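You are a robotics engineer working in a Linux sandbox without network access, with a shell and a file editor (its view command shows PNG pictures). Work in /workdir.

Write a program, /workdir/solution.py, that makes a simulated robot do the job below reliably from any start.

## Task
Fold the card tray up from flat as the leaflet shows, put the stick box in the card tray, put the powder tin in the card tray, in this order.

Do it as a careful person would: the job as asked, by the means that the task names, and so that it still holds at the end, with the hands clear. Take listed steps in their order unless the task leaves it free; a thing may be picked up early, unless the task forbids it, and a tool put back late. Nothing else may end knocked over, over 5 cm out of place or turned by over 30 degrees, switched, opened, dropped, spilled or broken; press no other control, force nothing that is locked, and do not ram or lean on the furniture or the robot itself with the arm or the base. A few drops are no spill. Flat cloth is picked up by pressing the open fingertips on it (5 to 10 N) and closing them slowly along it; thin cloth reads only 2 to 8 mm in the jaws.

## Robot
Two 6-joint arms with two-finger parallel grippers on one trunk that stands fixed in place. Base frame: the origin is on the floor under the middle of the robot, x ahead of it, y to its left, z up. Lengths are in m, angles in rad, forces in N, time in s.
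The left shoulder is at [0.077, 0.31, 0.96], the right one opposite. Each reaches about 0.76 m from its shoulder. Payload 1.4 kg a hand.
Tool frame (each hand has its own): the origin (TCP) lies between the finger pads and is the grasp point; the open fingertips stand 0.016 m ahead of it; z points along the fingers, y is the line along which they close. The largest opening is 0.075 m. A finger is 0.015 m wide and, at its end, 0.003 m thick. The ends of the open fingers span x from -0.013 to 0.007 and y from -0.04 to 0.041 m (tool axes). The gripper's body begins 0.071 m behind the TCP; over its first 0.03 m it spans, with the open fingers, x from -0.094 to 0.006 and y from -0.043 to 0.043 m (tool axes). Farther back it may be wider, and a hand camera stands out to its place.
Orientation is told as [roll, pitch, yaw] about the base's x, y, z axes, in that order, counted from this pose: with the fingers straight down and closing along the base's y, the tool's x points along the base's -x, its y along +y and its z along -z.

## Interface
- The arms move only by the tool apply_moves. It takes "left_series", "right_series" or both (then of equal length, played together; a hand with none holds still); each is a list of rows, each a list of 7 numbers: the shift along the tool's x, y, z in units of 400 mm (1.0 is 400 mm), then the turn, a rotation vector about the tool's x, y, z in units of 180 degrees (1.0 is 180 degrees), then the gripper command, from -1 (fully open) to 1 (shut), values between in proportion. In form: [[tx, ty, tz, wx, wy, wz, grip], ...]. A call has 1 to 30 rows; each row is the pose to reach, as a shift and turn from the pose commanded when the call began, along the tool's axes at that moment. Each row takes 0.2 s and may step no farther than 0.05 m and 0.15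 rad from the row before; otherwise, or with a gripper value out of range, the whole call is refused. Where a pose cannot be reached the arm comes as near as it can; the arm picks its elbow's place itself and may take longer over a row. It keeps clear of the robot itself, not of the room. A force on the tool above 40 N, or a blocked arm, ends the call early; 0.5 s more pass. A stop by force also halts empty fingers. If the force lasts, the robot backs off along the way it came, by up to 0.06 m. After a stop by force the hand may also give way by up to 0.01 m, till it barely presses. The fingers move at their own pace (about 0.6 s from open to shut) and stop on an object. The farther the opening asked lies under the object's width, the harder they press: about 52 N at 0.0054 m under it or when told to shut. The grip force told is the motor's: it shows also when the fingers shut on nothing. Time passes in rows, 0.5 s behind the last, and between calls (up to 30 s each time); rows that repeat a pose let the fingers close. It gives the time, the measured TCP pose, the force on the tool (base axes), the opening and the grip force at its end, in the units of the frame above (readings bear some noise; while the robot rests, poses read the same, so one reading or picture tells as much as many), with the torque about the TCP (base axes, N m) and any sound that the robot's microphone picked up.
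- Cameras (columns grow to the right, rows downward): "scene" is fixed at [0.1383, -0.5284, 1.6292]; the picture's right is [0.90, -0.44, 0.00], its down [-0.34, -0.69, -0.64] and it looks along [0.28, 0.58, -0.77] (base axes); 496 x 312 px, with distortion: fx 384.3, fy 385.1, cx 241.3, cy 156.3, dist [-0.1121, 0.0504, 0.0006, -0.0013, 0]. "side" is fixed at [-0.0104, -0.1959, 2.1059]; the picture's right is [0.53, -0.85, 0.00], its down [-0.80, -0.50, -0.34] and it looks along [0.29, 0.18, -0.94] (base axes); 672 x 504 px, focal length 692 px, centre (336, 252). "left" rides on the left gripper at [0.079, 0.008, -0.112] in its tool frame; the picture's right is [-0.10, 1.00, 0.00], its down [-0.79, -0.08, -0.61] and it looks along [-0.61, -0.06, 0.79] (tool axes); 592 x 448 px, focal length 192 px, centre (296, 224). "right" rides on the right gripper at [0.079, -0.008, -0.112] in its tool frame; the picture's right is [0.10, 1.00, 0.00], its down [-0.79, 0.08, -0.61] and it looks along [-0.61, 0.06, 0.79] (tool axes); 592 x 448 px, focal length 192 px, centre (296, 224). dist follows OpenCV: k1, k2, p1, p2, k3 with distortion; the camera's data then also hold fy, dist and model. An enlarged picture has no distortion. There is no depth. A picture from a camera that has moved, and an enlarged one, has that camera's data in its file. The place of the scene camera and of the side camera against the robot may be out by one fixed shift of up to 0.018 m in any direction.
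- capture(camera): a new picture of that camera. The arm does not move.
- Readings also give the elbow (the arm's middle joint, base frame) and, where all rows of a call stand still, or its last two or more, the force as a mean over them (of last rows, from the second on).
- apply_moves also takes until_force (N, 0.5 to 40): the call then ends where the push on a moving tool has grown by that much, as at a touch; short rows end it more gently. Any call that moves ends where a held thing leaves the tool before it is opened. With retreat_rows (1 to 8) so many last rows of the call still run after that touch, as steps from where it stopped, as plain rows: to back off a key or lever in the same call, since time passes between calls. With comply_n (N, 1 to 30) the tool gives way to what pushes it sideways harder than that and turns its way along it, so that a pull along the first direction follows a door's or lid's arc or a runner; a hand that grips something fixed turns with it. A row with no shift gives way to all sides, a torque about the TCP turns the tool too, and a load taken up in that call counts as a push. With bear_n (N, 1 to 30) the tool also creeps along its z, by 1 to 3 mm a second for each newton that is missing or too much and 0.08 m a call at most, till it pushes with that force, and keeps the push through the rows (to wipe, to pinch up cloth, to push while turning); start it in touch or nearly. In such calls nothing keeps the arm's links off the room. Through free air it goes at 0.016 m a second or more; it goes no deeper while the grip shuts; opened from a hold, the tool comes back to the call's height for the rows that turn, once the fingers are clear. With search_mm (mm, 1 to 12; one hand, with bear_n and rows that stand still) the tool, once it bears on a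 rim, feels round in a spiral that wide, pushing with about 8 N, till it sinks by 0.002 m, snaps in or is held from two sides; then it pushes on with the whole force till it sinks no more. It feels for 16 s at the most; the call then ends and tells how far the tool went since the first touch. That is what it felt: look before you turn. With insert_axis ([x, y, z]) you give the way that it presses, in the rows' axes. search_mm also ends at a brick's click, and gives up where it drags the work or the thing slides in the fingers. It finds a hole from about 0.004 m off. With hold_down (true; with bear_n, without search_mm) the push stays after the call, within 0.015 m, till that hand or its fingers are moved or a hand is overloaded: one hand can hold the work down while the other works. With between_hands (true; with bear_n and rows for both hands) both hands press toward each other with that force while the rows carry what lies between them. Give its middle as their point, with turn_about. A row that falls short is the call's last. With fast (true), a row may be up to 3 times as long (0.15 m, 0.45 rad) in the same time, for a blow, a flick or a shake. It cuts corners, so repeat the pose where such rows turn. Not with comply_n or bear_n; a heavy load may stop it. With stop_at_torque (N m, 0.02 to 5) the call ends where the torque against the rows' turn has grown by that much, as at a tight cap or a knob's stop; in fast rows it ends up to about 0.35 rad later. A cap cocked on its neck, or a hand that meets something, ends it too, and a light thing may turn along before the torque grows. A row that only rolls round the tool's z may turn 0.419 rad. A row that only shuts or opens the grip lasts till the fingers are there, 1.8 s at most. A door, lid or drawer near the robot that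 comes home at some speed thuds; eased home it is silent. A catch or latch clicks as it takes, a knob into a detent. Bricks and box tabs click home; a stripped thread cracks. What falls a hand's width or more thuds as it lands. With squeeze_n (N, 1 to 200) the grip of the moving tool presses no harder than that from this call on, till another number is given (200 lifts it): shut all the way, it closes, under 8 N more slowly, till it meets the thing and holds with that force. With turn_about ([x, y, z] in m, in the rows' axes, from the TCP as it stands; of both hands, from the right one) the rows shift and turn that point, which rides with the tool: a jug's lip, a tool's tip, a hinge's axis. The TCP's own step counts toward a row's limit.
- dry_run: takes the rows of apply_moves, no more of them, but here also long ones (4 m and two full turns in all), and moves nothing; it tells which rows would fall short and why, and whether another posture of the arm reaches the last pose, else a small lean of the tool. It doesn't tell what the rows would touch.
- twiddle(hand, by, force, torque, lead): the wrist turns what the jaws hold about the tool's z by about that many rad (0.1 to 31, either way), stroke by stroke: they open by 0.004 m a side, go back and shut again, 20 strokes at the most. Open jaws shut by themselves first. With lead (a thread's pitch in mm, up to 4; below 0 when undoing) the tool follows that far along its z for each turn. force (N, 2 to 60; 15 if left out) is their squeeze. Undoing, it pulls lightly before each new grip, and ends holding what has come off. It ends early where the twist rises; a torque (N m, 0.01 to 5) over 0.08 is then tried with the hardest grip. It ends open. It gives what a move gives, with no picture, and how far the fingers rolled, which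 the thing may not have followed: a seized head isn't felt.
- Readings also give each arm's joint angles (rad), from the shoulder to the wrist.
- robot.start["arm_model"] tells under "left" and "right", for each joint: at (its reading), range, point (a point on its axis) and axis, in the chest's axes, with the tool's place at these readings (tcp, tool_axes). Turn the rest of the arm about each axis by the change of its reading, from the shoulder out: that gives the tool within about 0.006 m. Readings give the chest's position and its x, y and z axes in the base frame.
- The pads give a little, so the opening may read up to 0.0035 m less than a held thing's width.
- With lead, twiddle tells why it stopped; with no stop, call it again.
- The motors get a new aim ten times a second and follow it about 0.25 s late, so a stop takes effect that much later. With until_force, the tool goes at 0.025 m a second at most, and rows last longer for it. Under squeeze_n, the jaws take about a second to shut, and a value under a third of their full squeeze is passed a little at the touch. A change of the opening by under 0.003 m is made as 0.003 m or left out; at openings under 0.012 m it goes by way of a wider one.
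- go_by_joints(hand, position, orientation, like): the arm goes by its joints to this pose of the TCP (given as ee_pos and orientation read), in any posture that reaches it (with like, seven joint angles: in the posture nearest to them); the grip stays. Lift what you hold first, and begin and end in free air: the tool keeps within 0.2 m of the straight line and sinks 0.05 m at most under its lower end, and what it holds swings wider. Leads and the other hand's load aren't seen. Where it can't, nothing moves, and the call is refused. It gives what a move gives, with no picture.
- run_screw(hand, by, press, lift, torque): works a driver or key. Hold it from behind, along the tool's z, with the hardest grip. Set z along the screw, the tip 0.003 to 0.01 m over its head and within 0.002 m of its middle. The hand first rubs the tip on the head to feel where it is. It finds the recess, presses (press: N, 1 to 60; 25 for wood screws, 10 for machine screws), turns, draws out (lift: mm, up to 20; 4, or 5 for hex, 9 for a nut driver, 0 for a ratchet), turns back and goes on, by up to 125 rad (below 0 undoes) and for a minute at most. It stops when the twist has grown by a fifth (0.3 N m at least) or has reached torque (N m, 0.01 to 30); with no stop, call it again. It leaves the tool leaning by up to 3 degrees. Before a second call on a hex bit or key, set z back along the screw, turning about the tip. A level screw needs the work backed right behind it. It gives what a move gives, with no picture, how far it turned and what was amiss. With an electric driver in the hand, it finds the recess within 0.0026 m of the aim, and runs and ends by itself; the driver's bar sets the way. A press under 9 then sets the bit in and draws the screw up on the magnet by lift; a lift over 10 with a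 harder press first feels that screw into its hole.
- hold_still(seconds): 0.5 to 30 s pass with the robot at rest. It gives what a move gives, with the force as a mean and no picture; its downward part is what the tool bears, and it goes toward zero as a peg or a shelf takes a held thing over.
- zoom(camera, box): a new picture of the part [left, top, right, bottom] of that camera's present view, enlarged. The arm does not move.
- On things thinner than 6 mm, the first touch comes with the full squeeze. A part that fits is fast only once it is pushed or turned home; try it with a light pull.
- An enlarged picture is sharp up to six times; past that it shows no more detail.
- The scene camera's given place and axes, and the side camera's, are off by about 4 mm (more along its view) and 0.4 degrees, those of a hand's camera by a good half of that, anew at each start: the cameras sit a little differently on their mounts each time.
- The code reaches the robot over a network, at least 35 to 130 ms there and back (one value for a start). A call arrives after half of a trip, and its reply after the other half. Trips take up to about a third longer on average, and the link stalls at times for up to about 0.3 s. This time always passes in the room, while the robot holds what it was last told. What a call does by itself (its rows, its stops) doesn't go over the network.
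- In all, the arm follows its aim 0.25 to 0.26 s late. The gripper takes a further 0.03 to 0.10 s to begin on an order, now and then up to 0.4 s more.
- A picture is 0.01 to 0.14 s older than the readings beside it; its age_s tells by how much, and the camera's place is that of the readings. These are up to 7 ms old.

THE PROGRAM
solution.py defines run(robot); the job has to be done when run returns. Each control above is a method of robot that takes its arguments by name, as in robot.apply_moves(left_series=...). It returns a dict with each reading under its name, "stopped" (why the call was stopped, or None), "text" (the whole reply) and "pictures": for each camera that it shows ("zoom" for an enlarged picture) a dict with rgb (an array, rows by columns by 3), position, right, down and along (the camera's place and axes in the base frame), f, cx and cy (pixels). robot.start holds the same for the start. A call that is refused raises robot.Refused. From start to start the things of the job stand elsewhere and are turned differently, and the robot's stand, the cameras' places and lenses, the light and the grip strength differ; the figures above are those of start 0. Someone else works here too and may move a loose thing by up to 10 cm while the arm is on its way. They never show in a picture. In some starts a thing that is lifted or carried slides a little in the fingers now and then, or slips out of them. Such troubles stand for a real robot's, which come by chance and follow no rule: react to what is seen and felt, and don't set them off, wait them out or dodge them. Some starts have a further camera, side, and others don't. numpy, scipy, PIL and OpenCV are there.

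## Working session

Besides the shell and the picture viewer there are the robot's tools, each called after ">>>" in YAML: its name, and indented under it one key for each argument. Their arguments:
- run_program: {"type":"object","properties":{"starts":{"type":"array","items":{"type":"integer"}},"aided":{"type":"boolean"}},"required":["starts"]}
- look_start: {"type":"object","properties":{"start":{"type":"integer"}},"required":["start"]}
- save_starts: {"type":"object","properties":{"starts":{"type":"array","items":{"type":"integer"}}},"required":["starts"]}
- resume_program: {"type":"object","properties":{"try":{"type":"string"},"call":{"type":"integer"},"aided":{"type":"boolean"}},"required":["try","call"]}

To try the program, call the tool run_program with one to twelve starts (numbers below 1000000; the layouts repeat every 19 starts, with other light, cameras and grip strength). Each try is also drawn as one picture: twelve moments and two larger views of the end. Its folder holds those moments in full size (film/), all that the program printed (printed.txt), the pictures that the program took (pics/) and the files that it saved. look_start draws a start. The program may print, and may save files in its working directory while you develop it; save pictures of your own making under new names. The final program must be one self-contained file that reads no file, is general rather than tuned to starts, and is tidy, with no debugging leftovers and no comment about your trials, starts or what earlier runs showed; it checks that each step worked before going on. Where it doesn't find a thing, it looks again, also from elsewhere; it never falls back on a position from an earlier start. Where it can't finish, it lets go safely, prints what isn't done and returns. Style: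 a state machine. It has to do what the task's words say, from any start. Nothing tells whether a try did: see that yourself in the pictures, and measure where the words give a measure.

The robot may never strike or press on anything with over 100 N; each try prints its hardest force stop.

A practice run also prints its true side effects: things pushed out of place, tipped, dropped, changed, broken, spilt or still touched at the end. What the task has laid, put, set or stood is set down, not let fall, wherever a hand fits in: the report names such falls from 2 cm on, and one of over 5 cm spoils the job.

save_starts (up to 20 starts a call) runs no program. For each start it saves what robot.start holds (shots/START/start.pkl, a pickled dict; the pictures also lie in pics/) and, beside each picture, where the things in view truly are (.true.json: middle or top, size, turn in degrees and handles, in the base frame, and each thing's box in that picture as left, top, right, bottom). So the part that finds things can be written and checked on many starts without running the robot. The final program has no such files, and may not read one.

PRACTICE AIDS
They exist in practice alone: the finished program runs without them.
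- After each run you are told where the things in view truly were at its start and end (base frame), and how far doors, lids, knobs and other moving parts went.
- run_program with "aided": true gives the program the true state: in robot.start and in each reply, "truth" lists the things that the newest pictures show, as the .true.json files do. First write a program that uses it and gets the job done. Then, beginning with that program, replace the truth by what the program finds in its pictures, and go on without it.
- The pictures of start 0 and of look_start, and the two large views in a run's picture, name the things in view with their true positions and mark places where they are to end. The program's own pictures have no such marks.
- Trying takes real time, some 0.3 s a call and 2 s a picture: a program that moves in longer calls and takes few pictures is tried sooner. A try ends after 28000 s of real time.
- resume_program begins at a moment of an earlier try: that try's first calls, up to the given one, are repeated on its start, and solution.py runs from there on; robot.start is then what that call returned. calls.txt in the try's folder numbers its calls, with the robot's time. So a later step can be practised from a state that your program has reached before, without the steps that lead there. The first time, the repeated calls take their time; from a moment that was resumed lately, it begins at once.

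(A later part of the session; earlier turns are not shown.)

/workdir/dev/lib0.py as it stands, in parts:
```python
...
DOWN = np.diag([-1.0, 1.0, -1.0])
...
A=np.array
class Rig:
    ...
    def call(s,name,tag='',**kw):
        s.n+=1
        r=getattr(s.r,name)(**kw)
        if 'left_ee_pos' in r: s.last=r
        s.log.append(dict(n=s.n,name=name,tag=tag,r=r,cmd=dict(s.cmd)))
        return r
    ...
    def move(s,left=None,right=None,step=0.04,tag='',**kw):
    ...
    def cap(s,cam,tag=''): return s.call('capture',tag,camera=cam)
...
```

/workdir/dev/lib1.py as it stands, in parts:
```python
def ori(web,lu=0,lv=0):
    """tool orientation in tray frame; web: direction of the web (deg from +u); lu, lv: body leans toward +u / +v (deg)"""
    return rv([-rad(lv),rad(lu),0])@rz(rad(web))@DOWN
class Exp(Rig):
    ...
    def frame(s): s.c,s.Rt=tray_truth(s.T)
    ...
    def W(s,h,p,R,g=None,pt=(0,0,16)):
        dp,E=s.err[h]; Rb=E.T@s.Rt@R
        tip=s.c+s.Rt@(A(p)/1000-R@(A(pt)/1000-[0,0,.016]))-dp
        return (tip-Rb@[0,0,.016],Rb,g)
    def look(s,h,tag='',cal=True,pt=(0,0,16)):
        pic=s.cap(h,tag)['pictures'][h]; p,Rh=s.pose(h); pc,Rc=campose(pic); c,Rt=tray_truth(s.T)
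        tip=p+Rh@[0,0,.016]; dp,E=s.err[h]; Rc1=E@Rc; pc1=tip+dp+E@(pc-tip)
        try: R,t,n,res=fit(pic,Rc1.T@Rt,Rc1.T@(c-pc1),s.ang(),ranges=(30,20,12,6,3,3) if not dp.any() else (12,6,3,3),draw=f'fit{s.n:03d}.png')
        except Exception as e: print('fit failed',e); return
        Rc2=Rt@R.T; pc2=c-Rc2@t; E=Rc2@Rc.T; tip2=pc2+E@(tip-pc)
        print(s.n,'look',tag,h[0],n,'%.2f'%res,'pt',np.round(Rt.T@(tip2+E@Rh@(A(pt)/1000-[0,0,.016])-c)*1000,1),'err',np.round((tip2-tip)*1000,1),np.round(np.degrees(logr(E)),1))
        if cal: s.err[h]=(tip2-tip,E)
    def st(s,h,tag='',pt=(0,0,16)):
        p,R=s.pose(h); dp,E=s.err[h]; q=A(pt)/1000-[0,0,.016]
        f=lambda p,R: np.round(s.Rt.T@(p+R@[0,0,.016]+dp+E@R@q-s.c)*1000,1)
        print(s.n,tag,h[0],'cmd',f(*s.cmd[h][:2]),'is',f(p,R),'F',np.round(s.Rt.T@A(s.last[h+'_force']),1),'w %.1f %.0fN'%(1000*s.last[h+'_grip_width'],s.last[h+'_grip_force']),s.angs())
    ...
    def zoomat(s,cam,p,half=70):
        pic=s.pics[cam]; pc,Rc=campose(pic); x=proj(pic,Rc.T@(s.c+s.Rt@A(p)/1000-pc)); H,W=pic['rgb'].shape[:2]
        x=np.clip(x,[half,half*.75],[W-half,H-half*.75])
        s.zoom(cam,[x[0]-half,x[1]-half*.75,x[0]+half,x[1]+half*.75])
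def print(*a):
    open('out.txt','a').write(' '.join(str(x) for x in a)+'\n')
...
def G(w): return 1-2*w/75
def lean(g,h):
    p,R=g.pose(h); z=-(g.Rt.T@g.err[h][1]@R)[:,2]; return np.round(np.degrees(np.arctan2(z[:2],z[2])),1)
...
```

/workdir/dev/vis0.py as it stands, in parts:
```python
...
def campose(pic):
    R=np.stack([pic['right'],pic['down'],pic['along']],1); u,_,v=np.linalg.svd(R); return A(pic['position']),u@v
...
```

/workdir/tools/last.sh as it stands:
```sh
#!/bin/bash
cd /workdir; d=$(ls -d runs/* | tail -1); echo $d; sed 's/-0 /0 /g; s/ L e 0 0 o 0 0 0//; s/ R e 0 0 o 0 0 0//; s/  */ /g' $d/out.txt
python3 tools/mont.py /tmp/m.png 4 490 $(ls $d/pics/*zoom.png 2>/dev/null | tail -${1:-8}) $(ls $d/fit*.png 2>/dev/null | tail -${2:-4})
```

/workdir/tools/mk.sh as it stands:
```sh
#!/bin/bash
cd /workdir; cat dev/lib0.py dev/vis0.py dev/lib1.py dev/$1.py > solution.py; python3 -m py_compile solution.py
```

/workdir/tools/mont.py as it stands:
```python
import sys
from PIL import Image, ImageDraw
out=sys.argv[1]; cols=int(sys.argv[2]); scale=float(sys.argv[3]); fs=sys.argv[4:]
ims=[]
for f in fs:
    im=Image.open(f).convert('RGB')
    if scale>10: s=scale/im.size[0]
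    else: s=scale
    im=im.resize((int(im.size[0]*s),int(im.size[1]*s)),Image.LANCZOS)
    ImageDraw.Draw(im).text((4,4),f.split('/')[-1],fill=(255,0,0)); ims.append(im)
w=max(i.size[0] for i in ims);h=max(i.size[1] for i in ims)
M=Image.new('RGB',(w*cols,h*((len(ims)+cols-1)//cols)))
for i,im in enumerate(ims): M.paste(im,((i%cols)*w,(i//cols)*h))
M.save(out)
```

View /tmp/m.png

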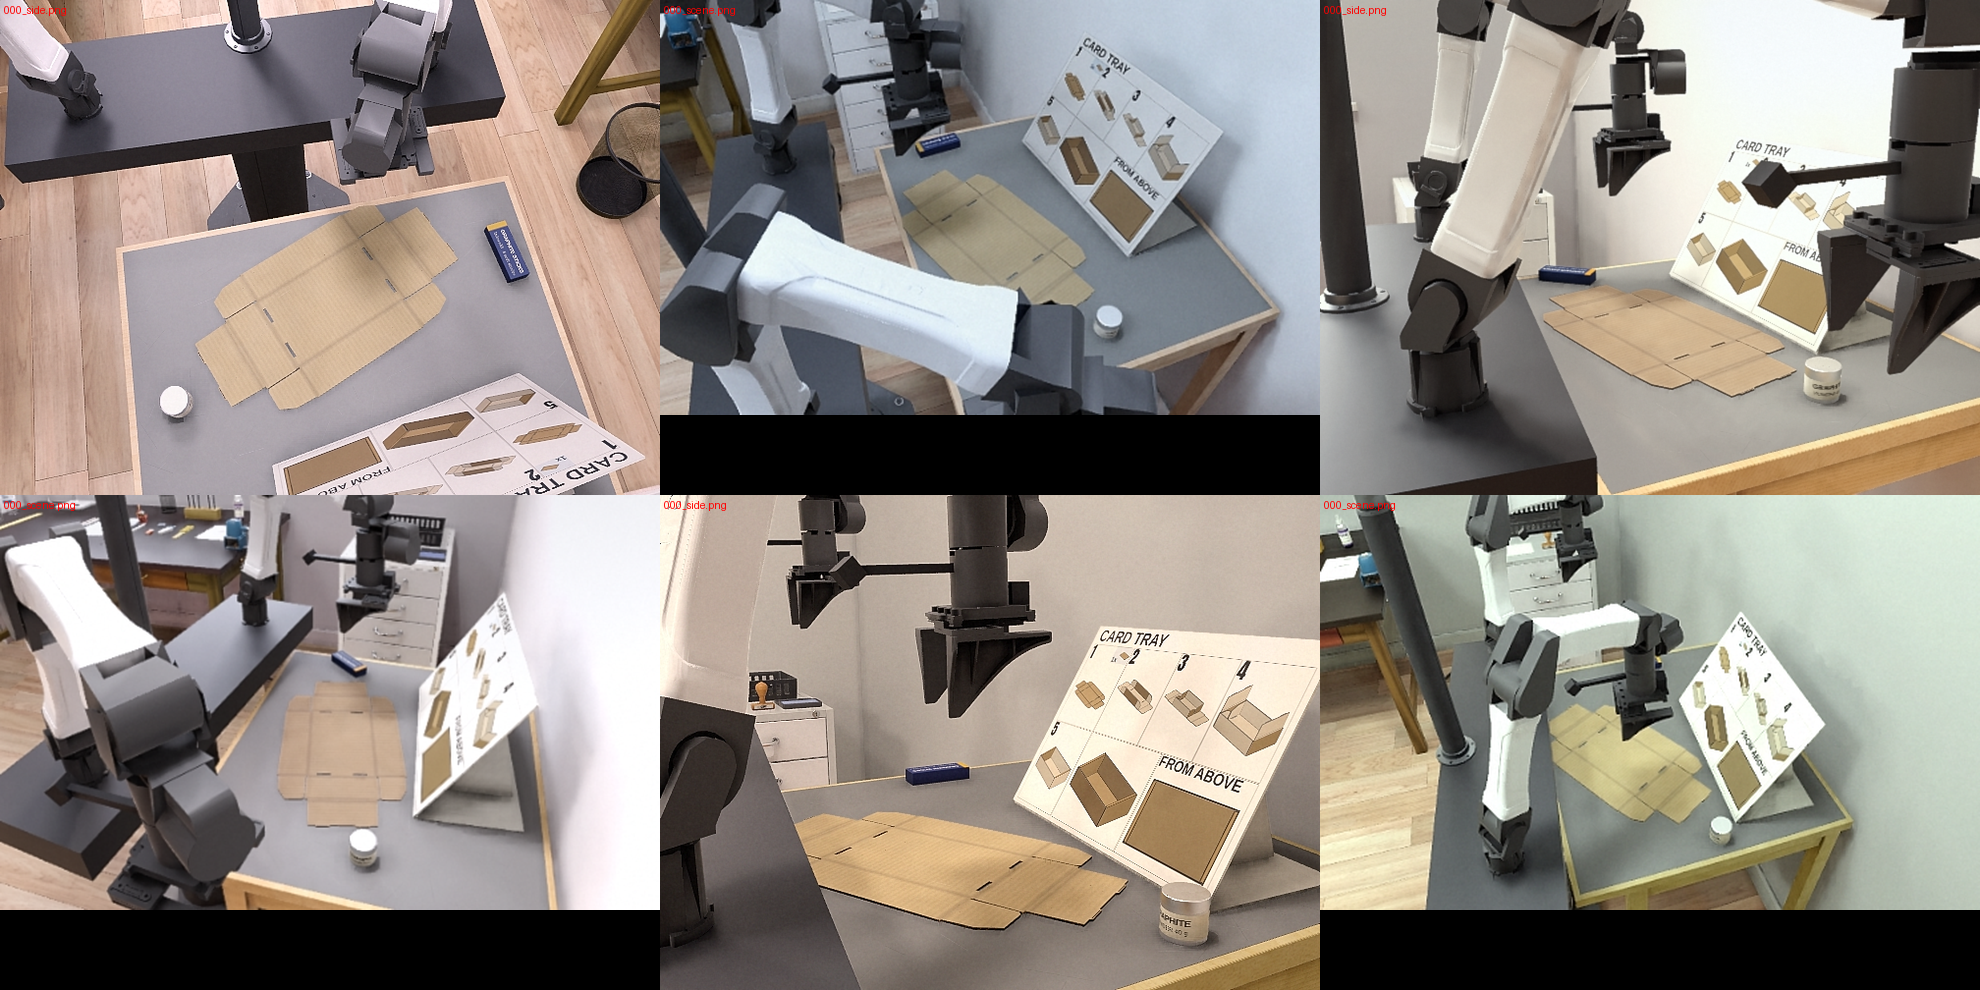

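```bash
cd /workdir && cat > /tmp/a.py <<'E'
exec(open('dev/lib0.py').read()+open('dev/vis0.py').read())
s=pickle.load(open('shots/4/start.pkl','rb')); pic=s['pictures']['side']; pc,Rc=campose(pic)
for x in [(117,248),(505,177)]:
    x=A(x)*672/660; d=Rc@[(x[0]-pic['cx'])/pic['f'],(x[1]-pic['cy'])/pic['f'],1]; print(pc+d*(0.742-pc[2])/d[2])
print(pic.get('dist'),s['left_ee_pos'],s['right_ee_pos'])
E
python3 /tmp/a.py
cat > dev/e4.py <<'E'
STATE=None; START=4
def exp(g):
    g.move(left=[g.W(L,(-90,0,130),ori(0),-1)],right=[((.3,-.35,.98),DOWN,-1)])
    g.move(left=[g.W(L,(0,0,25),ori(0),-1)],step=.02); g.look(L)
    g.move(left=[g.W(L,(0,0,12),ori(0),-1)],step=.02)
    g.move(left=[g.W(L,(0,0,-14),ori(0),-1)],step=.002); g.st(L)
    g.move(left=[g.W(L,(10,-75,-14),ori(-15),-1)],step=.005); g.st(L); g.cap('side'); g.st(L)
    g.move(left=[g.W(L,(10,-75,30),ori(-15),-1)],step=.01); g.cap('side'); g.st(L)
E
tools/mk.sh e4
```

```text
[ 0.2911 -0.2906  0.742 ]
[0.2602 0.4396 0.742 ]
None [0.2949, 0.1631, 0.982] [0.2863, -0.4256, 0.9602]
```

>>> run_program:
  starts: [4]
  aided: true

```text
start 4: the program ran to its end; ended at 15 s after 9 calls; force stops 0; side effects: none; picture: runs/013_start4/film.png
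truly, at the start (base frame, m): card tray middle [0.451, 0.072, 0.751], turned -66.0 degrees; stick box middle [0.415, 0.39, 0.761], turned 8.0 degrees; card tray inside top [0.454, 0.074, 0.753], turned -66.0 degrees; powder tin middle [0.582, -0.193, 0.772], turned 118.0 degrees; card tray left front ear middle [0.309, 0.157, 0.751], turned to 0.0 degrees (shut 90.0, open 0.0); card tray left outer wall middle [0.394, 0.198, 0.751], turned to 0.0 degrees (shut 90.0, open 0.0); card tray left wall top middle [0.381, 0.227, 0.751], turned to 0.0 degrees (shut 90.0, open 0.0); card tray left inner wall middle [0.368, 0.256, 0.751], turned to 0.0 degrees (shut 90.0, open 0.0); card tray front wall middle [0.363, 0.033, 0.751], turned to 0.0 degrees (shut 90.0, open 0.0); card tray left back ear middle [0.482, 0.234, 0.751], turned to 0.0 degrees (shut 90.0, open 0.0); card tray back wall middle [0.538, 0.111, 0.751], turned to 0.0 degrees (shut 90.0, open 0.0); card tray right front ear middle [0.42, -0.089, 0.751], turned to 0.0 degrees (shut 90.0, open 0.0); card tray right outer wall middle [0.507, -0.053, 0.751], turned to 0.0 degrees (shut 90.0, open 0.0); card tray right wall top middle [0.52, -0.083, 0.751], turned to 0.0 degrees (shut 90.0, open 0.0); card tray right back ear middle [0.592, -0.012, 0.751], turned to 0.0 degrees (shut 90.0, open 0.0); card tray right inner wall middle [0.533, -0.112, 0.751], turned to 0.0 degrees (shut 90.0, open 0.0)
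truly, at the end (base frame, m): card tray middle [0.414, 0.046, 0.751], turned -71.0 degrees; stick box middle [0.415, 0.39, 0.761], turned 8.0 degrees; card tray inside top [0.418, 0.047, 0.753], turned -71.0 degrees; powder tin middle [0.582, -0.193, 0.772], turned 118.0 degrees; card tray front wall middle [0.324, 0.014, 0.751], turned to 0.0 degrees (shut 90.0, open 0.0); card tray back wall middle [0.504, 0.078, 0.751], turned to 0.0 degrees (shut 90.0, open 0.0); card tray right outer wall middle [0.46, -0.084, 0.751], turned to 0.0 degrees (shut 90.0, open 0.0); card tray left outer wall middle [0.368, 0.176, 0.751], turned to 0.0 degrees (shut 90.0, open 0.0); card tray right front ear middle [0.37, -0.112, 0.751], turned to 0.0 degrees (shut 90.0, open 0.0); card tray left front ear middle [0.28, 0.142, 0.751], turned to 0.0 degrees (shut 90.0, open 0.0); card tray right wall top middle [0.471, -0.114, 0.751], turned to 0.0 degrees (shut 90.0, open 0.0); card tray left wall top middle [0.358, 0.206, 0.751], turned to 0.0 degrees (shut 90.0, open 0.0); card tray right back ear middle [0.548, -0.05, 0.751], turned to 0.0 degrees (shut 90.0, open 0.0); card tray left back ear middle [0.458, 0.204, 0.751], turned to 0.0 degrees (shut 90.0, open 0.0); card tray right inner wall middle [0.481, -0.144, 0.751], turned to 0.0 degrees (shut 90.0, open 0.0); card tray left inner wall middle [0.347, 0.236, 0.751], turned to 0.0 degrees (shut 90.0, open 0.0)
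truly, parts that move: card tray left front ear turns from 90 (shut) to 0 (open) degrees: 0 at the start, 0 to 0 on the way, 0 at the end; card tray left outer wall turns from 90 (shut) to 0 (open) degrees: 0 at the start, 0 to 0 on the way, 0 at the end; card tray left wall top turns from 90 (shut) to 0 (open) degrees: 0 at the start, 0 to 0 on the way, 0 at the end; card tray left inner wall turns from 90 (shut) to 0 (open) degrees: 0 at the start, 0 to 0 on the way, 0 at the end; card tray front wall turns from 90 (shut) to 0 (open) degrees: 0 at the start, 0 to 0 on the way, 0 at the end; card tray left back ear turns from 90 (shut) to 0 (open) degrees: 0 at the start, 0 to 0 on the way, 0 at the end; card tray back wall turns from 90 (shut) to 0 (open) degrees: 0 at the start, 0 to 0 on the way, 0 at the end; card tray right front ear turns from 90 (shut) to 0 (open) degrees: 0 at the start, 0 to 0 on the way, 0 at the end
```

```bash
cd /workdir && tools/last.sh; d=$(ls -d runs/* | tail -1); python3 tools/mont.py /tmp/m.png 2 660 $d/pics/00[6-9]_side.png
```

```text
runs/013_start4
3 look l 89 0.06 pt [-5.9 4.8 32.5] err [2.3 1.6 2.5] [ 0.1 -1. -1.4]
5 l cmd [ 0. -0. -14.] is [0.3 4.8 6.2] F [-4.7 -1. 7.6] w 74.8 0N | W 0 0 | [0 0 0] 0.0 t0
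6 l cmd [ 10. -75. -14.] is [ 16.7 -45.8 9. ] F [3.1 6.6 9.5] w 74.5 0N | W 0 0 | [ 9 -41 0] -4.9 t0
7 l cmd [ 10. -75. -14.] is [ 16.7 -45.8 9. ] F [3.1 6.6 9.5] w 74.5 0N | W 0 0 | [ 9 -41 0] -4.9 t0
9 l cmd [ 10. -75. 30.] is [ 7.7 -69. 23.9] F [ 4.4 2.9 -1.6] w 75.1 0N | W 0 0 | [ 8 -44 0] -4.9 t0
```

View /tmp/m.png

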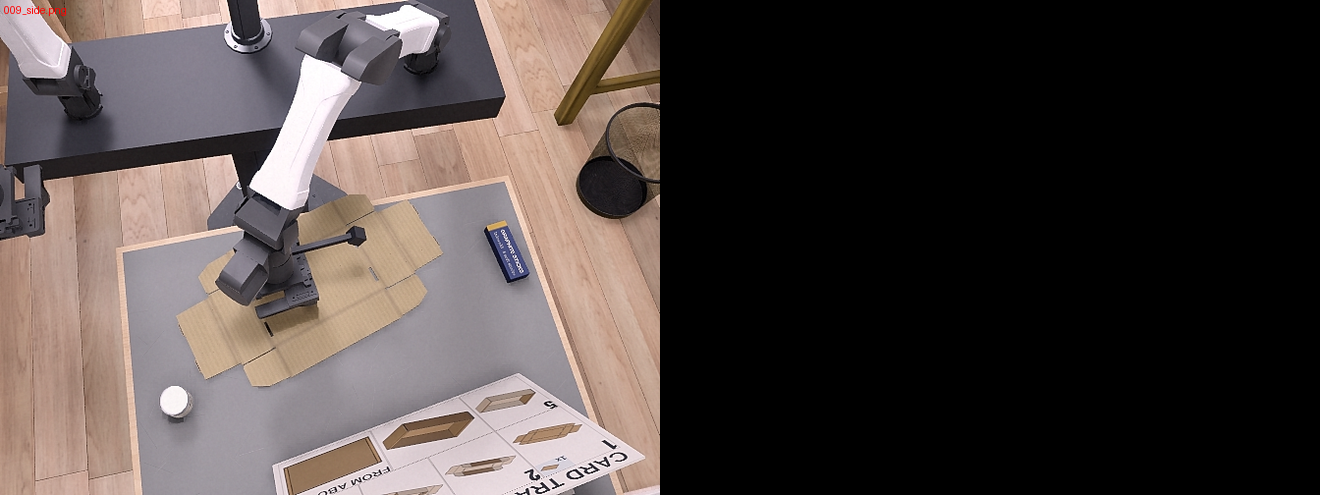

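```bash
cd /workdir && cat > dev/e4.py <<'E'
STATE=('013_start4',9); START=4
def exp(g):
    g.cap('side'); g.frame()
    g.move(left=[g.W(L,(30,0,20),ori(0),-1)],step=.02)
    g.move(left=[g.W(L,(30,0,-10),ori(0),-1)],step=.002); g.st(L)
    g.move(left=[g.W(L,(30,-75,-10),ori(-15),-1)],step=.005); 
    g.move(left=[g.W(L,(30,-75,30),ori(-15),-1)],step=.01); g.cap('side'); g.st(L); g.frame()
    u=-60;pt=(0,37.5,16)
    g.move(left=[g.W(L,(u,-57,25),ori(0),-1,pt)]); g.look(L)
    for top in (30,60):
        pt=(0,37.5,16)
        g.move(left=[g.W(L,(u,-57,12),ori(0,0,-12),-1,pt)])
        g.move(left=[g.W(L,(u,-57,-14),ori(0,0,-12),-1,pt)],step=.002); g.st(L,lean(g,L),pt)
        g.move(left=[(None,None,G(50))],squeeze_n=6); g.st(L,lean(g,L),pt)
        for a in list(range(0,top-9,10))+[top-20,top-30]:
            w=g.last['left_grip_width']*1000; pt=(0,w/2,16)
            r=g.move(left=[g.W(L,(u,-57,-14),ori(0,0,a),G(50),pt)]); g.st(L,(lean(g,L),np.round(g.Rt[:,0]@r['left_moment'],2)),pt)
        g.zoomat('scene',(u,-90,15),50)
        g.move(left=[(None,None,-1)]); g.st(L)
        g.call('hold_still',seconds=5); g.st(L)
E
tools/mk.sh e4
```

```text
(no output)
```

>>> resume_program:
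  try: "013_start4"
  call: 8
  aided: true

```text
start 4: the program ran to its end; ended at 74 s after 33 calls; force stops 0; side effects: card tray is still touched; picture: runs/014_start4/film.png
truly, at the start (base frame, m): card tray middle [0.451, 0.072, 0.751], turned -66.0 degrees; stick box middle [0.415, 0.39, 0.761], turned 8.0 degrees; card tray inside top [0.454, 0.074, 0.753], turned -66.0 degrees; powder tin middle [0.582, -0.193, 0.772], turned 118.0 degrees; card tray left front ear middle [0.309, 0.157, 0.751], turned to 0.0 degrees (shut 90.0, open 0.0); card tray left outer wall middle [0.394, 0.198, 0.751], turned to 0.0 degrees (shut 90.0, open 0.0); card tray left wall top middle [0.381, 0.227, 0.751], turned to 0.0 degrees (shut 90.0, open 0.0); card tray left inner wall middle [0.368, 0.256, 0.751], turned to 0.0 degrees (shut 90.0, open 0.0); card tray front wall middle [0.363, 0.033, 0.751], turned to 0.0 degrees (shut 90.0, open 0.0); card tray left back ear middle [0.482, 0.234, 0.751], turned to 0.0 degrees (shut 90.0, open 0.0); card tray back wall middle [0.538, 0.111, 0.751], turned to 0.0 degrees (shut 90.0, open 0.0); card tray right front ear middle [0.42, -0.089, 0.751], turned to 0.0 degrees (shut 90.0, open 0.0); card tray right outer wall middle [0.507, -0.053, 0.751], turned to 0.0 degrees (shut 90.0, open 0.0); card tray right wall top middle [0.52, -0.083, 0.751], turned to 0.0 degrees (shut 90.0, open 0.0); card tray right back ear middle [0.592, -0.012, 0.751], turned to 0.0 degrees (shut 90.0, open 0.0); card tray right inner wall middle [0.533, -0.112, 0.751], turned to 0.0 degrees (shut 90.0, open 0.0)
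truly, at the end (base frame, m): card tray middle [0.386, 0.034, 0.751], turned -76.0 degrees; stick box middle [0.415, 0.39, 0.761], turned 8.0 degrees; card tray inside top [0.39, 0.035, 0.753], turned -76.0 degrees; powder tin middle [0.582, -0.193, 0.772], turned 118.0 degrees; card tray front wall middle [0.299, 0.012, 0.769], turned to 37.0 degrees (shut 90.0, open 0.0); card tray left front ear middle [0.267, 0.143, 0.768], turned to 0.0 degrees (shut 90.0, open 0.0); card tray left outer wall middle [0.352, 0.167, 0.751], turned to 0.0 degrees (shut 90.0, open 0.0); card tray left wall top middle [0.344, 0.199, 0.751], turned to -0.0 degrees (shut 90.0, open 0.0); card tray left inner wall middle [0.336, 0.229, 0.751], turned to -0.0 degrees (shut 90.0, open 0.0); card tray right front ear middle [0.333, -0.118, 0.768], turned to 0.0 degrees (shut 90.0, open 0.0); card tray back wall middle [0.479, 0.057, 0.751], turned to 0.1 degrees (shut 90.0, open 0.0); card tray left back ear middle [0.444, 0.188, 0.751], turned to 0.0 degrees (shut 90.0, open 0.0); card tray right outer wall middle [0.42, -0.099, 0.751], turned to 0.0 degrees (shut 90.0, open 0.0); card tray right wall top middle [0.428, -0.131, 0.751], turned to 0.0 degrees (shut 90.0, open 0.0); card tray right back ear middle [0.511, -0.073, 0.751], turned to 0.0 degrees (shut 90.0, open 0.0); card tray right inner wall middle [0.436, -0.162, 0.751], turned to 0.0 degrees (shut 90.0, open 0.0)
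truly, parts that move: card tray left front ear turns from 90 (shut) to 0 (open) degrees: 0 at the start, 0 to 0 on the way, 0 at the end; card tray left outer wall turns from 90 (shut) to 0 (open) degrees: 0 at the start, 0 to 0 on the way, 0 at the end; card tray left wall top turns from 90 (shut) to 0 (open) degrees: 0 at the start, 0 to 0 on the way, -0 at the end; card tray left inner wall turns from 90 (shut) to 0 (open) degrees: 0 at the start, 0 to 0 on the way, -0 at the end; card tray front wall turns from 90 (shut) to 0 (open) degrees: 0 at the start, 0 to 73.1 on the way, 37 at the end; card tray left back ear turns from 90 (shut) to 0 (open) degrees: 0 at the start, 0 to 0 on the way, 0 at the end; card tray back wall turns from 90 (shut) to 0 (open) degrees: 0 at the start, 0 to 0.1 on the way, 0.1 at the end; card tray right front ear turns from 90 (shut) to 0 (open) degrees: 0 at the start, 0 to 0 on the way, 0 at the end
```

```bash
cd /workdir && tools/last.sh
```

```text
runs/014_start4
12 l cmd [ 30. -0. -10.] is [29.6 -1.3 6.7] F [ 0.1 -0.5 3.7] w 75.1 0N | W 0 0 | [0 0 0] 0.0 t0
15 l cmd [ 30. -75. 30.] is [ 23.8 -73.1 20. ] F [-2.2 -0.9 -2.5] w 75.1 0N | W 0 0 | [ 3 -35 0] -6.1 t0
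17 look l 64 0.08 pt [-62.4 -91.9 23.9] err [2.3 1.5 4.4] [-0.3 -0.5 -1.7]
19 [ 0. -12.9] l cmd [-60. -57. -14.] is [-58.4 -55.8 6.3] F [-1.5 -3.4 11.7] w 74.8 0N | W 0 0 | [0 0 0] 0.0 t0
20 [ 0.1 -14.1] l cmd [-60. -57. -14.] is [-58. -52.7 8. ] F [-1.6 -2.6 11.9] w 59.2 8N | W 1 0 | [0 0 0] 0.1 t0
21 (array([ 0.2, -1.6]), np.float64(0.78)) l cmd [-60. -57. -14.] is [-57.7 -59.1 6.6] F [-4.9 -9.1 11.5] w 58.9 5N | W 14 0 | [-1 2 0] 0.3 t0
22 (array([0.1, 8.7]), np.float64(0.62)) l cmd [-60. -57. -14.] is [-57.4 -59.5 8. ] F [-2.6 -3.8 11.2] w 58.6 4N | W 24 0 | [-1 2 0] 0.3 t0
23 (array([-0.1, 19.4]), np.float64(0.69)) l cmd [-60. -57. -14.] is [-57.3 -59.8 9. ] F [-3.6 -7. 10.8] w 58.6 4N | W 33 0 | [-1 2 0] 0.3 t0
24 (array([-0.3, 11.1]), np.float64(0.35)) l cmd [-60. -57. -14.] is [-57.1 -59.5 8.3] F [ 4.8 2.4 12.7] w 58.9 6N | W 24 0 | [-1 2 0] 0.3 t0
25 (array([0.5, 0.6]), np.float64(0.28)) l cmd [-60. -57. -14.] is [-57.3 -59.5 7.5] F [ 4.7 0.2 14.3] w 59.4 10N | W 12 0 | [-1 2 0] 0.5 t0
27 l cmd [-60. -86.4 -14. ] is [-60.7 -91.8 10.9] F [ 0.9 1. -0.4] w 75.1 0N | W 12 0 | [0 4 0] 0.3 t0
28 l cmd [-60. -86.4 -14. ] is [-60.7 -91.8 10.9] F [1.3 0.6 0.1] w 75.1 0N | W 12 0 | [0 4 0] 0.3 t0
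30 [ 1.2 -13.1] l cmd [-60. -57. -14.] is [-63.5 -55.8 6.2] F [-0.8 -3. 12.6] w 74.8 0N | W 12 0 | [0 4 0] 0.1 t0
31 [ 1.3 -15.4] l cmd [-60. -57. -14.] is [-63. -48.4 8.9] F [-1.3 -4.1 11. ] w 52.8 9N | W 13 0 | [0 3 0] 0.5 t0
32 (array([ 1. , -1.7]), np.float64(0.69)) l cmd [-60. -57. -14.] is [-63. -58.8 6.7] F [-4.8 -7.5 13.2] w 52.2 5N | W 27 0 | [0 3 0] 0.5 t0
33 (array([1.3, 9.2]), np.float64(0.51)) l cmd [-60. -57. -14.] is [-62.6 -59.7 8. ] F [-5.2 -5.3 12.2] w 49.6 10N | W 37 0 | [0 4 0] 0.5 t0
34 (array([ 1.1, 19.8]), np.float64(0.66)) l cmd [-60. -57. -14.] is [-62.4 -61.1 9.1] F [-5.3 -5. 12.1] w 49.3 8N | W 48 0 | [0 4 0] 0.5 t0
35 (array([ 0.8, 30.1]), np.float64(0.47)) l cmd [-60. -57. -14.] is [-62.3 -61. 10.8] F [-3.9 -3.7 9.7] w 49.0 6N | W 58 0 | [0 4 0] 0.5 t0
36 (array([ 1. , 40.8]), np.float64(0.49)) l cmd [-60. -57. -14.] is [-62.6 -61.2 12.9] F [-4.6 -5.8 10.3] w 48.4 3N | W 69 0 | [0 4 0] 0.5 t0
37 (array([ 0.9, 50.9]), np.float64(0.44)) l cmd [-60. -57. -14.] is [-62.4 -62. 16.4] F [-3.1 -4.8 5.3] w 49.9 3N | W 73 0 | [0 4 0] 0.3 t0
38 (array([-0.7, 42.9]), np.float64(0.26)) l cmd [-60. -57. -14.] is [-62.1 -62. 13.2] F [1.8 3.5 8.7] w 51.0 5N | W 65 0 | [0 4 0] 0.6 t0
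39 (array([-0.5, 32.4]), np.float64(0.29)) l cmd [-60. -57. -14.] is [-62.2 -62.5 11.6] F [ 3.8 4.8 10.6] w 51.0 4N | W 55 0 | [0 4 0] 0.6 t0
41 l cmd [-60. -79.1 -1.3] is [-63.4 -91. 33.9] F [-0.2 0.1 3.1] w 74.8 0N | W 37 0 | [-2 5 0] 1.1 t0
42 l cmd [-60. -79.1 -1.3] is [-63.4 -91. 33.9] F [1.1 1. 2.8] w 74.8 0N | W 37 0 | [-2 5 0] 1.1 t0
```

View /tmp/m.png

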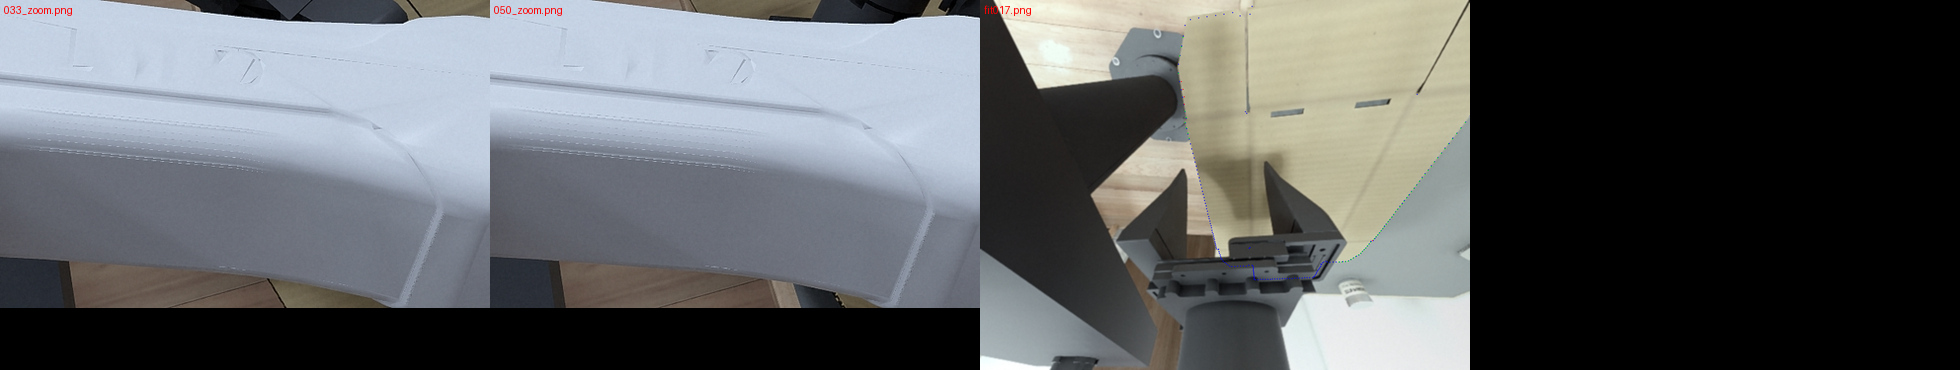

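```bash
cd /workdir && tail -3 runs/014_start4/calls.txt; cat > dev/e4.py <<'E'
STATE=('014_start4',42); START=4
def exp(g):
    g.cap('side'); g.frame()
    u=-20
    g.move(left=[g.W(L,(-60,-91,90),ori(0,0,0),-1),g.W(L,(u,-91,90),ori(0,0,0),-1)],right=[((.25,-.55,1.0),DOWN,-1)],step=.02)
    for top,hold in ((0,0),(0,10),(20,0),(40,0),(55,0)):
        g.frame()
        g.move(left=[g.W(L,(u,-88,75),ori(0,0,0),-1),g.W(L,(u,-88,22),ori(0,0,0),-1)],step=.02)
        g.move(left=[g.W(L,(u,-88+22*k/8,22-10*k/8),ori(0,0,0),G(75-k*8)) for k in range(1,9)],squeeze_n=15); g.st(L,lean(g,L))
        g.move(left=[(None,None,1)],squeeze_n=15); g.st(L,lean(g,L))
        if top: r=g.move(left=[g.W(L,(u,-66,-4),ori(0,0,top),1,(0,0,28))]); g.st(L,(lean(g,L),np.round(g.Rt[:,0]@r['left_moment'],2)))
        if hold: g.call('hold_still',seconds=hold)
        g.move(left=[g.W(L,(u,-66,4+k),ori(0,0,top*(1-k/8)),G(8*k+8),(0,0,28)) for k in range(1,9)]); g.st(L,'opened')
        g.move(left=[g.W(L,(u,-76,85),ori(0,0,0),-1)],step=.01); g.st(L,'free')
        g.call('hold_still',seconds=10); g.st(L,'later')
        g.zoomat('scene',(u,-60,15),90)
E
tools/mk.sh e4
```

```text
39 67.1 s zoom
40 68.7 s apply_moves
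41 74.4 s hold_still
```

>>> resume_program:
  try: "014_start4"
  call: 41
  aided: true

```text
start 4: the program ran to its end; ended at 202 s after 41 calls; force stops 0; side effects: none; picture: runs/015_start4/film.png
truly, at the start (base frame, m): card tray middle [0.451, 0.072, 0.751], turned -66.0 degrees; stick box middle [0.415, 0.39, 0.761], turned 8.0 degrees; card tray inside top [0.454, 0.074, 0.753], turned -66.0 degrees; powder tin middle [0.582, -0.193, 0.772], turned 118.0 degrees; card tray left front ear middle [0.309, 0.157, 0.751], turned to 0.0 degrees (shut 90.0, open 0.0); card tray left outer wall middle [0.394, 0.198, 0.751], turned to 0.0 degrees (shut 90.0, open 0.0); card tray left wall top middle [0.381, 0.227, 0.751], turned to 0.0 degrees (shut 90.0, open 0.0); card tray left inner wall middle [0.368, 0.256, 0.751], turned to 0.0 degrees (shut 90.0, open 0.0); card tray front wall middle [0.363, 0.033, 0.751], turned to 0.0 degrees (shut 90.0, open 0.0); card tray left back ear middle [0.482, 0.234, 0.751], turned to 0.0 degrees (shut 90.0, open 0.0); card tray back wall middle [0.538, 0.111, 0.751], turned to 0.0 degrees (shut 90.0, open 0.0); card tray right front ear middle [0.42, -0.089, 0.751], turned to 0.0 degrees (shut 90.0, open 0.0); card tray right outer wall middle [0.507, -0.053, 0.751], turned to 0.0 degrees (shut 90.0, open 0.0); card tray right wall top middle [0.52, -0.083, 0.751], turned to 0.0 degrees (shut 90.0, open 0.0); card tray right back ear middle [0.592, -0.012, 0.751], turned to 0.0 degrees (shut 90.0, open 0.0); card tray right inner wall middle [0.533, -0.112, 0.751], turned to 0.0 degrees (shut 90.0, open 0.0)
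truly, at the end (base frame, m): card tray middle [0.484, 0.063, 0.751], turned -75.0 degrees; stick box middle [0.415, 0.39, 0.761], turned 8.0 degrees; card tray inside top [0.488, 0.064, 0.753], turned -75.0 degrees; powder tin middle [0.582, -0.193, 0.772], turned 118.0 degrees; card tray front wall middle [0.404, 0.042, 0.776], turned to 57.5 degrees (shut 90.0, open 0.0); card tray left front ear middle [0.371, 0.172, 0.775], turned to -0.0 degrees (shut 90.0, open 0.0); card tray right front ear middle [0.439, -0.088, 0.775], turned to 0.0 degrees (shut 90.0, open 0.0); card tray left outer wall middle [0.449, 0.196, 0.751], turned to 0.0 degrees (shut 90.0, open 0.0); card tray right outer wall middle [0.518, -0.07, 0.751], turned to 0.0 degrees (shut 90.0, open 0.0); card tray left wall top middle [0.441, 0.227, 0.751], turned to -0.0 degrees (shut 90.0, open 0.0); card tray right wall top middle [0.526, -0.102, 0.751], turned to -0.0 degrees (shut 90.0, open 0.0); card tray left inner wall middle [0.433, 0.258, 0.751], turned to 0.0 degrees (shut 90.0, open 0.0); card tray back wall middle [0.576, 0.087, 0.751], turned to 0.1 degrees (shut 90.0, open 0.0); card tray right inner wall middle [0.534, -0.133, 0.751], turned to 0.0 degrees (shut 90.0, open 0.0); card tray left back ear middle [0.541, 0.217, 0.751], turned to 0.1 degrees (shut 90.0, open 0.0); card tray right back ear middle [0.609, -0.044, 0.751], turned to -0.0 degrees (shut 90.0, open 0.0)
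truly, parts that move: card tray left front ear turns from 90 (shut) to 0 (open) degrees: 0 at the start, 0 to 0 on the way, -0 at the end; card tray left outer wall turns from 90 (shut) to 0 (open) degrees: 0 at the start, 0 to 0 on the way, 0 at the end; card tray left wall top turns from 90 (shut) to 0 (open) degrees: 0 at the start, 0 to 0 on the way, -0 at the end; card tray left inner wall turns from 90 (shut) to 0 (open) degrees: 0 at the start, 0 to 0 on the way, 0 at the end; card tray front wall turns from 90 (shut) to 0 (open) degrees: 0 at the start, 0 to 111.1 on the way, 57.5 at the end; card tray left back ear turns from 90 (shut) to 0 (open) degrees: 0 at the start, 0 to 0.2 on the way, 0.1 at the end; card tray back wall turns from 90 (shut) to 0 (open) degrees: 0 at the start, 0 to 0.3 on the way, 0.1 at the end; card tray right front ear turns from 90 (shut) to 0 (open) degrees: 0 at the start, 0 to 0 on the way, 0 at the end
```

```bash
cd /workdir && tools/last.sh
```

```text
runs/015_start4
46 [0.4 0.1] l cmd [-20. -66. 12.] is [-20.9 -67.4 22.8] F [-2.3 -3.1 7.1] w 25.5 12N | W 48 0 | [ 0 22 0] 0.3 t0
47 [0.4 0.1] l cmd [-20. -66. 12.] is [-20.9 -67.4 22.9] F [-0.1 -1.1 6.9] w 25.2 10N | W 48 0 | [ 0 22 0] 0.3 t0
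48 opened l cmd [-20. -66. 24.] is [-21.3 -67.3 23.8] F [-1.4 -1.2 0.3] w 72.2 0N | W 37 0 | [ 0 25 0] 0.0 t0
49 free l cmd [-20. -76. 85.] is [-24.9 -74.6 76.6] F [-2.8 -0.8 -3. ] w 75.1 0N | W 37 0 | [ 0 25 0] 0.0 t0
50 later l cmd [-20. -76. 85.] is [-24.5 -74.4 76.7] F [-1. 0.7 -2.8] w 75.1 0N | W 37 0 | [ 0 25 0] 0.0 t0
53 [-0.2 -0.1] l cmd [-20. -66. 12.] is [-19.5 -69.2 15.7] F [0.9 0.3 1.1] w 37.1 5N | W 37 0 | [ 2 21 0] -0.3 t0
54 [ 0.1 -0.4] l cmd [-20. -66. 12.] is [-19.6 -68. 20. ] F [-2.4 -4.3 5.3] w 29.3 9N | W 44 0 | [ 2 22 0] 0.0 t0
56 opened l cmd [-20. -66. 24.] is [-20.2 -65.9 23.5] F [ 1.1 -0.1 -0.5] w 71.9 0N | W 37 0 | [ 2 26 0] -0.3 t0
57 free l cmd [-20. -76. 85.] is [-24.8 -74.9 76.1] F [-2.2 0.6 -3.8] w 75.1 0N | W 37 0 | [ 2 26 0] -0.3 t0
58 later l cmd [-20. -76. 85.] is [-24.8 -74.7 75.8] F [-0.7 0.2 -2.1] w 75.1 0N | W 37 0 | [ 2 26 0] -0.3 t0
61 [ 0.2 -0.2] l cmd [-20. -66. 12.] is [-20.1 -66.4 13.3] F [-4.6 -4.5 2.4] w 39.7 4N | W 37 0 | [ 0 24 0] -0.1 t0
62 [-0.1 -4.1] l cmd [-20. -66. 12.] is [-17.8 -50.8 21.7] F [1.6 0.9 4.1] w 3.2 11N | W 82 0 | [ 1 17 0] 0.3 t0
63 (array([-0.6, 16.3]), np.float64(0.31)) l cmd [-20. -61.9 7.3] is [-18.2 -48.5 23.4] F [-7. -6.4 5.1] w 3.2 11N | W 102 0 | [ 1 16 0] 0.3 t0
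64 opened l cmd [-20. -66. 24.] is [-23. -67.7 18.5] F [ 4. 4.7 -0.9] w 71.9 0N | W 49 0 | [-1 27 0] -0.0 t0
65 free l cmd [-20. -76. 85.] is [-23.3 -77.2 75.8] F [-1.7 -0.6 -2.8] w 74.8 0N | W 49 0 | [-1 27 0] -0.0 t0
66 later l cmd [-20. -76. 85.] is [-23. -77. 75.8] F [-0.8 0.7 -2.8] w 74.8 0N | W 49 0 | [-1 27 0] -0.0 t0
69 [-0.6 0.2] l cmd [-20. -66. 12.] is [-18.6 -69.3 15.2] F [ 1.3 1.5 -0.2] w 41.8 0N | W 49 0 | [ 0 11 0] 0.3 t0
70 [-0.3 -2.2] l cmd [-20. -66. 12.] is [-18.1 -59.3 18.7] F [3. 2. 1.1] w 2.9 10N | W 86 0 | [0 6 0] 0.0 t0
71 (array([-0.2, 24.5]), np.float64(0.24)) l cmd [-20. -58.3 5.2] is [-18.9 -56.2 20.5] F [-4.1 -3.5 3.7] w 2.9 12N | W 111 0 | [-1 5 0] 0.3 t0
72 opened l cmd [-20. -66. 24.] is [-23.8 -76.3 15.5] F [ 7.4 4.4 -2.2] w 72.2 0N | W 55 0 | [-3 15 0] 0.3 t0
73 free l cmd [-20. -76. 85.] is [-23.3 -99.8 69.8] F [-1.3 0.7 -2.5] w 75.1 0N | W 55 0 | [-3 15 0] 0.3 t0
74 later l cmd [-20. -76. 85.] is [-23.2 -99.7 69.7] F [-1. 0.6 -2.2] w 75.1 0N | W 55 0 | [-3 15 0] 0.3 t0
77 [ -0.7 -13. ] l cmd [-20. -66. 12.] is [-20.2 -75.7 16.6] F [ 0.5 -1. 0. ] w 46.4 0N | W 55 0 | [0 0 0] 0.0 t0
78 [ -0.6 -14.6] l cmd [-20. -66. 12.] is [-19.3 -68.2 19.8] F [-2. -3.2 0.1] w 2.6 18N | W 75 0 | [ 1 -1 0] 0.3 t0
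79 (array([-0.1, 23.3]), np.float64(0.29)) l cmd [-20. -56.2 2.9] is [-19.9 -61.4 22.8] F [2.7 3.2 4.3] w 2.6 19N | W 111 0 | [ 1 -1 0] 0.3 t0
80 opened l cmd [-20. -66. 24.] is [-21.6 -79.9 23.7] F [-1.9 0.6 1.6] w 71.6 0N | W 58 0 | [-3 8 0] 0.6 t0
81 free l cmd [-20. -76. 85.] is [ -20.1 -121.3 62.1] F [ 3.1 1.9 -1.9] w 74.5 0N | W 58 0 | [-3 8 0] 0.6 t0
82 later l cmd [-20. -76. 85.] is [ -20.1 -121.3 62.5] F [ 2.6 1.8 -1.2] w 74.5 0N | W 58 0 | [-3 8 0] 0.6 t0
```

View /tmp/m.png

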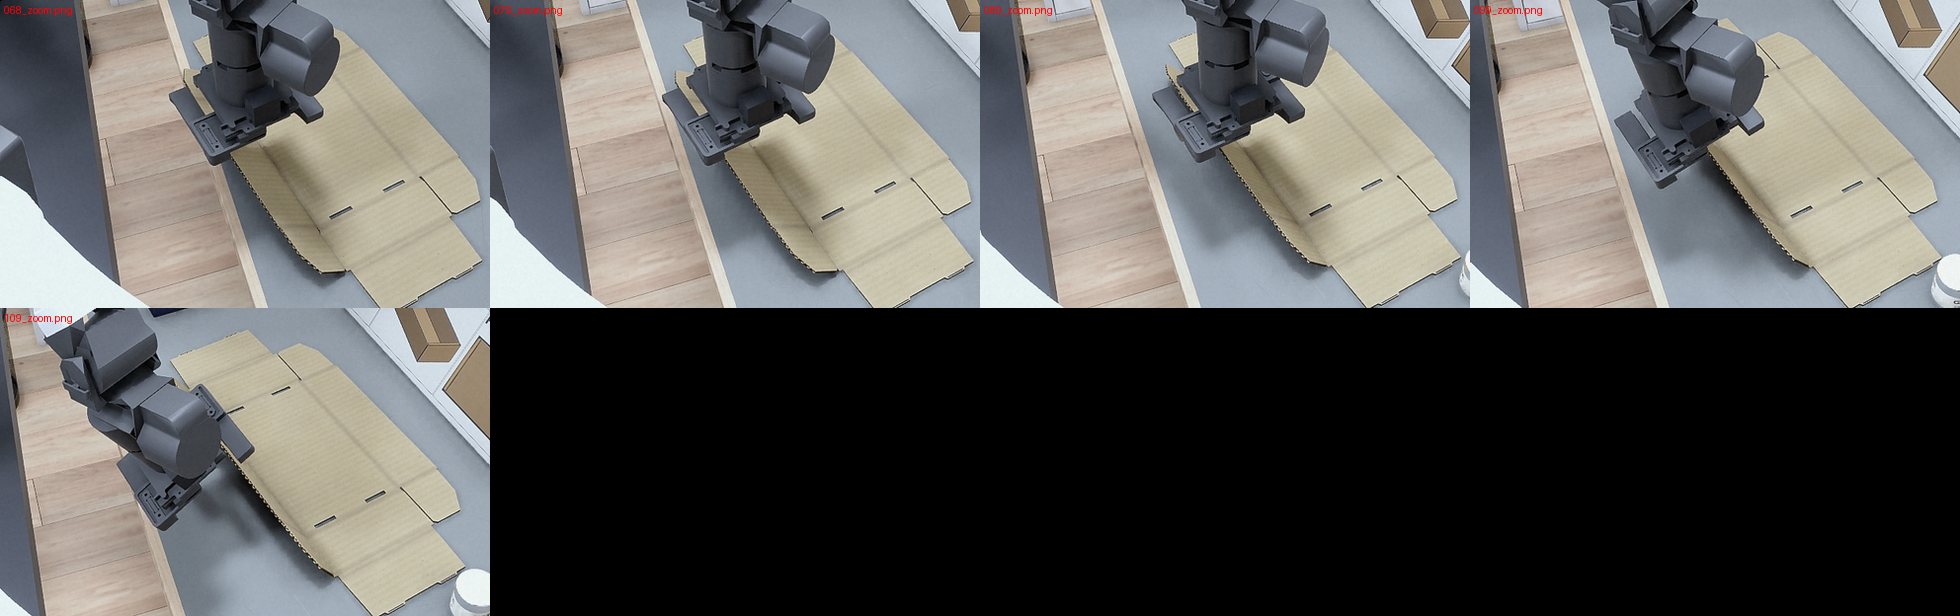

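```bash
cd /workdir && tail -1 runs/015_start4/calls.txt; python3 - <<'E'
import pickle
L=pickle.load(open('runs/015_start4/log.pkl','rb'))
for e in L:
    if e['n'] in (70,71): print(e['r']['text'][:700],[k for k in e['r']],'\n')
E
cat runs/011_start16/out.txt | cut -c1-150 | sed 's/  */ /g' | head -20
```

```text
82 202.4 s zoom
time_s: 161.2
left_ee_pos: [0.3983, 0.0526, 0.7801]
left_orientation: [0.032, 0.002, -1.297]
left_force: [2.7, -2.4, 1.1]
left_mean force: [-1.14, 0.49, 1.74]
left_moment: [0.17, -0.14, -0.02]
left_grip_width: 0.0029
left_grip_force: 10.5
left_joint angles: [0.702, 0.878, 0.0, 1.379, 0.869, 1.599, -0.597]
left_elbow: [0.23, 0.1561, 1.1291]
right_ee_pos: [0.2499, -0.5509, 1.0016]
right_orientation: [-0.021, 0.002, -0.003]
right_force: [-1.1, 2.9, -1.7]
right_mean force: [-1.78, 3.03, -1.83]
right_moment: [-0.09, 0.01, -0.03]
right_grip_width: 0.0751
right_grip_force: 0.2
right_joint angles: [-0.813, 0.265, 0.0, 1.438, 1.424, 1.588, -0.808]
right_elbow: [0.121, -0.3651, 1.2146]
left joints all ['stopped', 'text', 'time_s', 'left_ee_pos', 'left_orientation', 'left_force', 'left_mean force', 'left_moment', 'left_grip_width', 'left_grip_force', 'left_joint angles', 'left_elbow', 'right_ee_pos', 'right_orientation', 'right_force', 'right_mean force', 'right_moment', 'right_grip_width', 'right_grip_force', 'right_joint angles', 'right_elbow', "left joints allow a turn about the tool's z of", 'chest position', 'chest axes', 'truth', 'pictures'] 

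time_s: 162.8
left_ee_pos: [0.4081, 0.056, 0.7804]
left_orientation: [-0.435, 0.004, -1.3]
left_force: [-4.4, 3.1, 3.7]
left_moment: [0.14, -0.21, 0.07]
left_grip_width: 0.0029
left_grip_force: 11.6
left_joint angles: [0.56, 1.325, 0.0, 0.578, 1.546, 1.257, -0.789]
left_elbow: [0.294, 0.1528, 1.0252]
left hand out of reach, approached as far as the arm can: row 5 (row 5: joint 4 at its end (1 is at the shoulder); short by 0.004 m and 0.105 rad)
right_ee_pos: [0.2499, -0.5509, 1.0016]
right_orientation: [-0.021, 0.002, -0.003]
right_force: [-2.0, 2.4, -2.3]
right_moment: [-0.1, -0.01, -0.05]
right_grip_width: 0.0751
right_grip_force: 0.0
right_joint angles: [-0.813, 0.265, 0.0, 1.438, 1.424,  ['stopped', 'text', 'time_s', 'left_ee_pos', 'left_orientation', 'left_force', 'left_moment', 'left_grip_width', 'left_grip_force', 'left_joint angles', 'left_elbow', 'left hand out of reach, approached as far as the arm can', 'right_ee_pos', 'right_orientation', 'right_force', 'right_moment', 'right_grip_width', 'right_grip_force', 'right_joint angles', 'right_elbow', "left joints allow a turn about the tool's z of", 'chest position', 'chest axes', 'truth', 'pictures'] 

30 [-0.1 10. ] l cmd [-39.7 -55.4 -19. ] is [-37.5 -63.3 3.6] F [-1.5 -3.9 13.5] w 57.7 0N | W 0 0 L e 0 0 o 0 -0 -0 R e 0 0 o 0 0 0 | [1 3 0] -0.3 
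32 l cmd [-39.7 -86. -13.9] is [-37.8 -97.4 12.1] F [ 1.1 -0.6 0.9] w 74.9 0N | W 0 0 L e 0 0 o 0 -0 -0 R e 0 0 o 0 0 0 | [1 5 0] -0.3 t0
```

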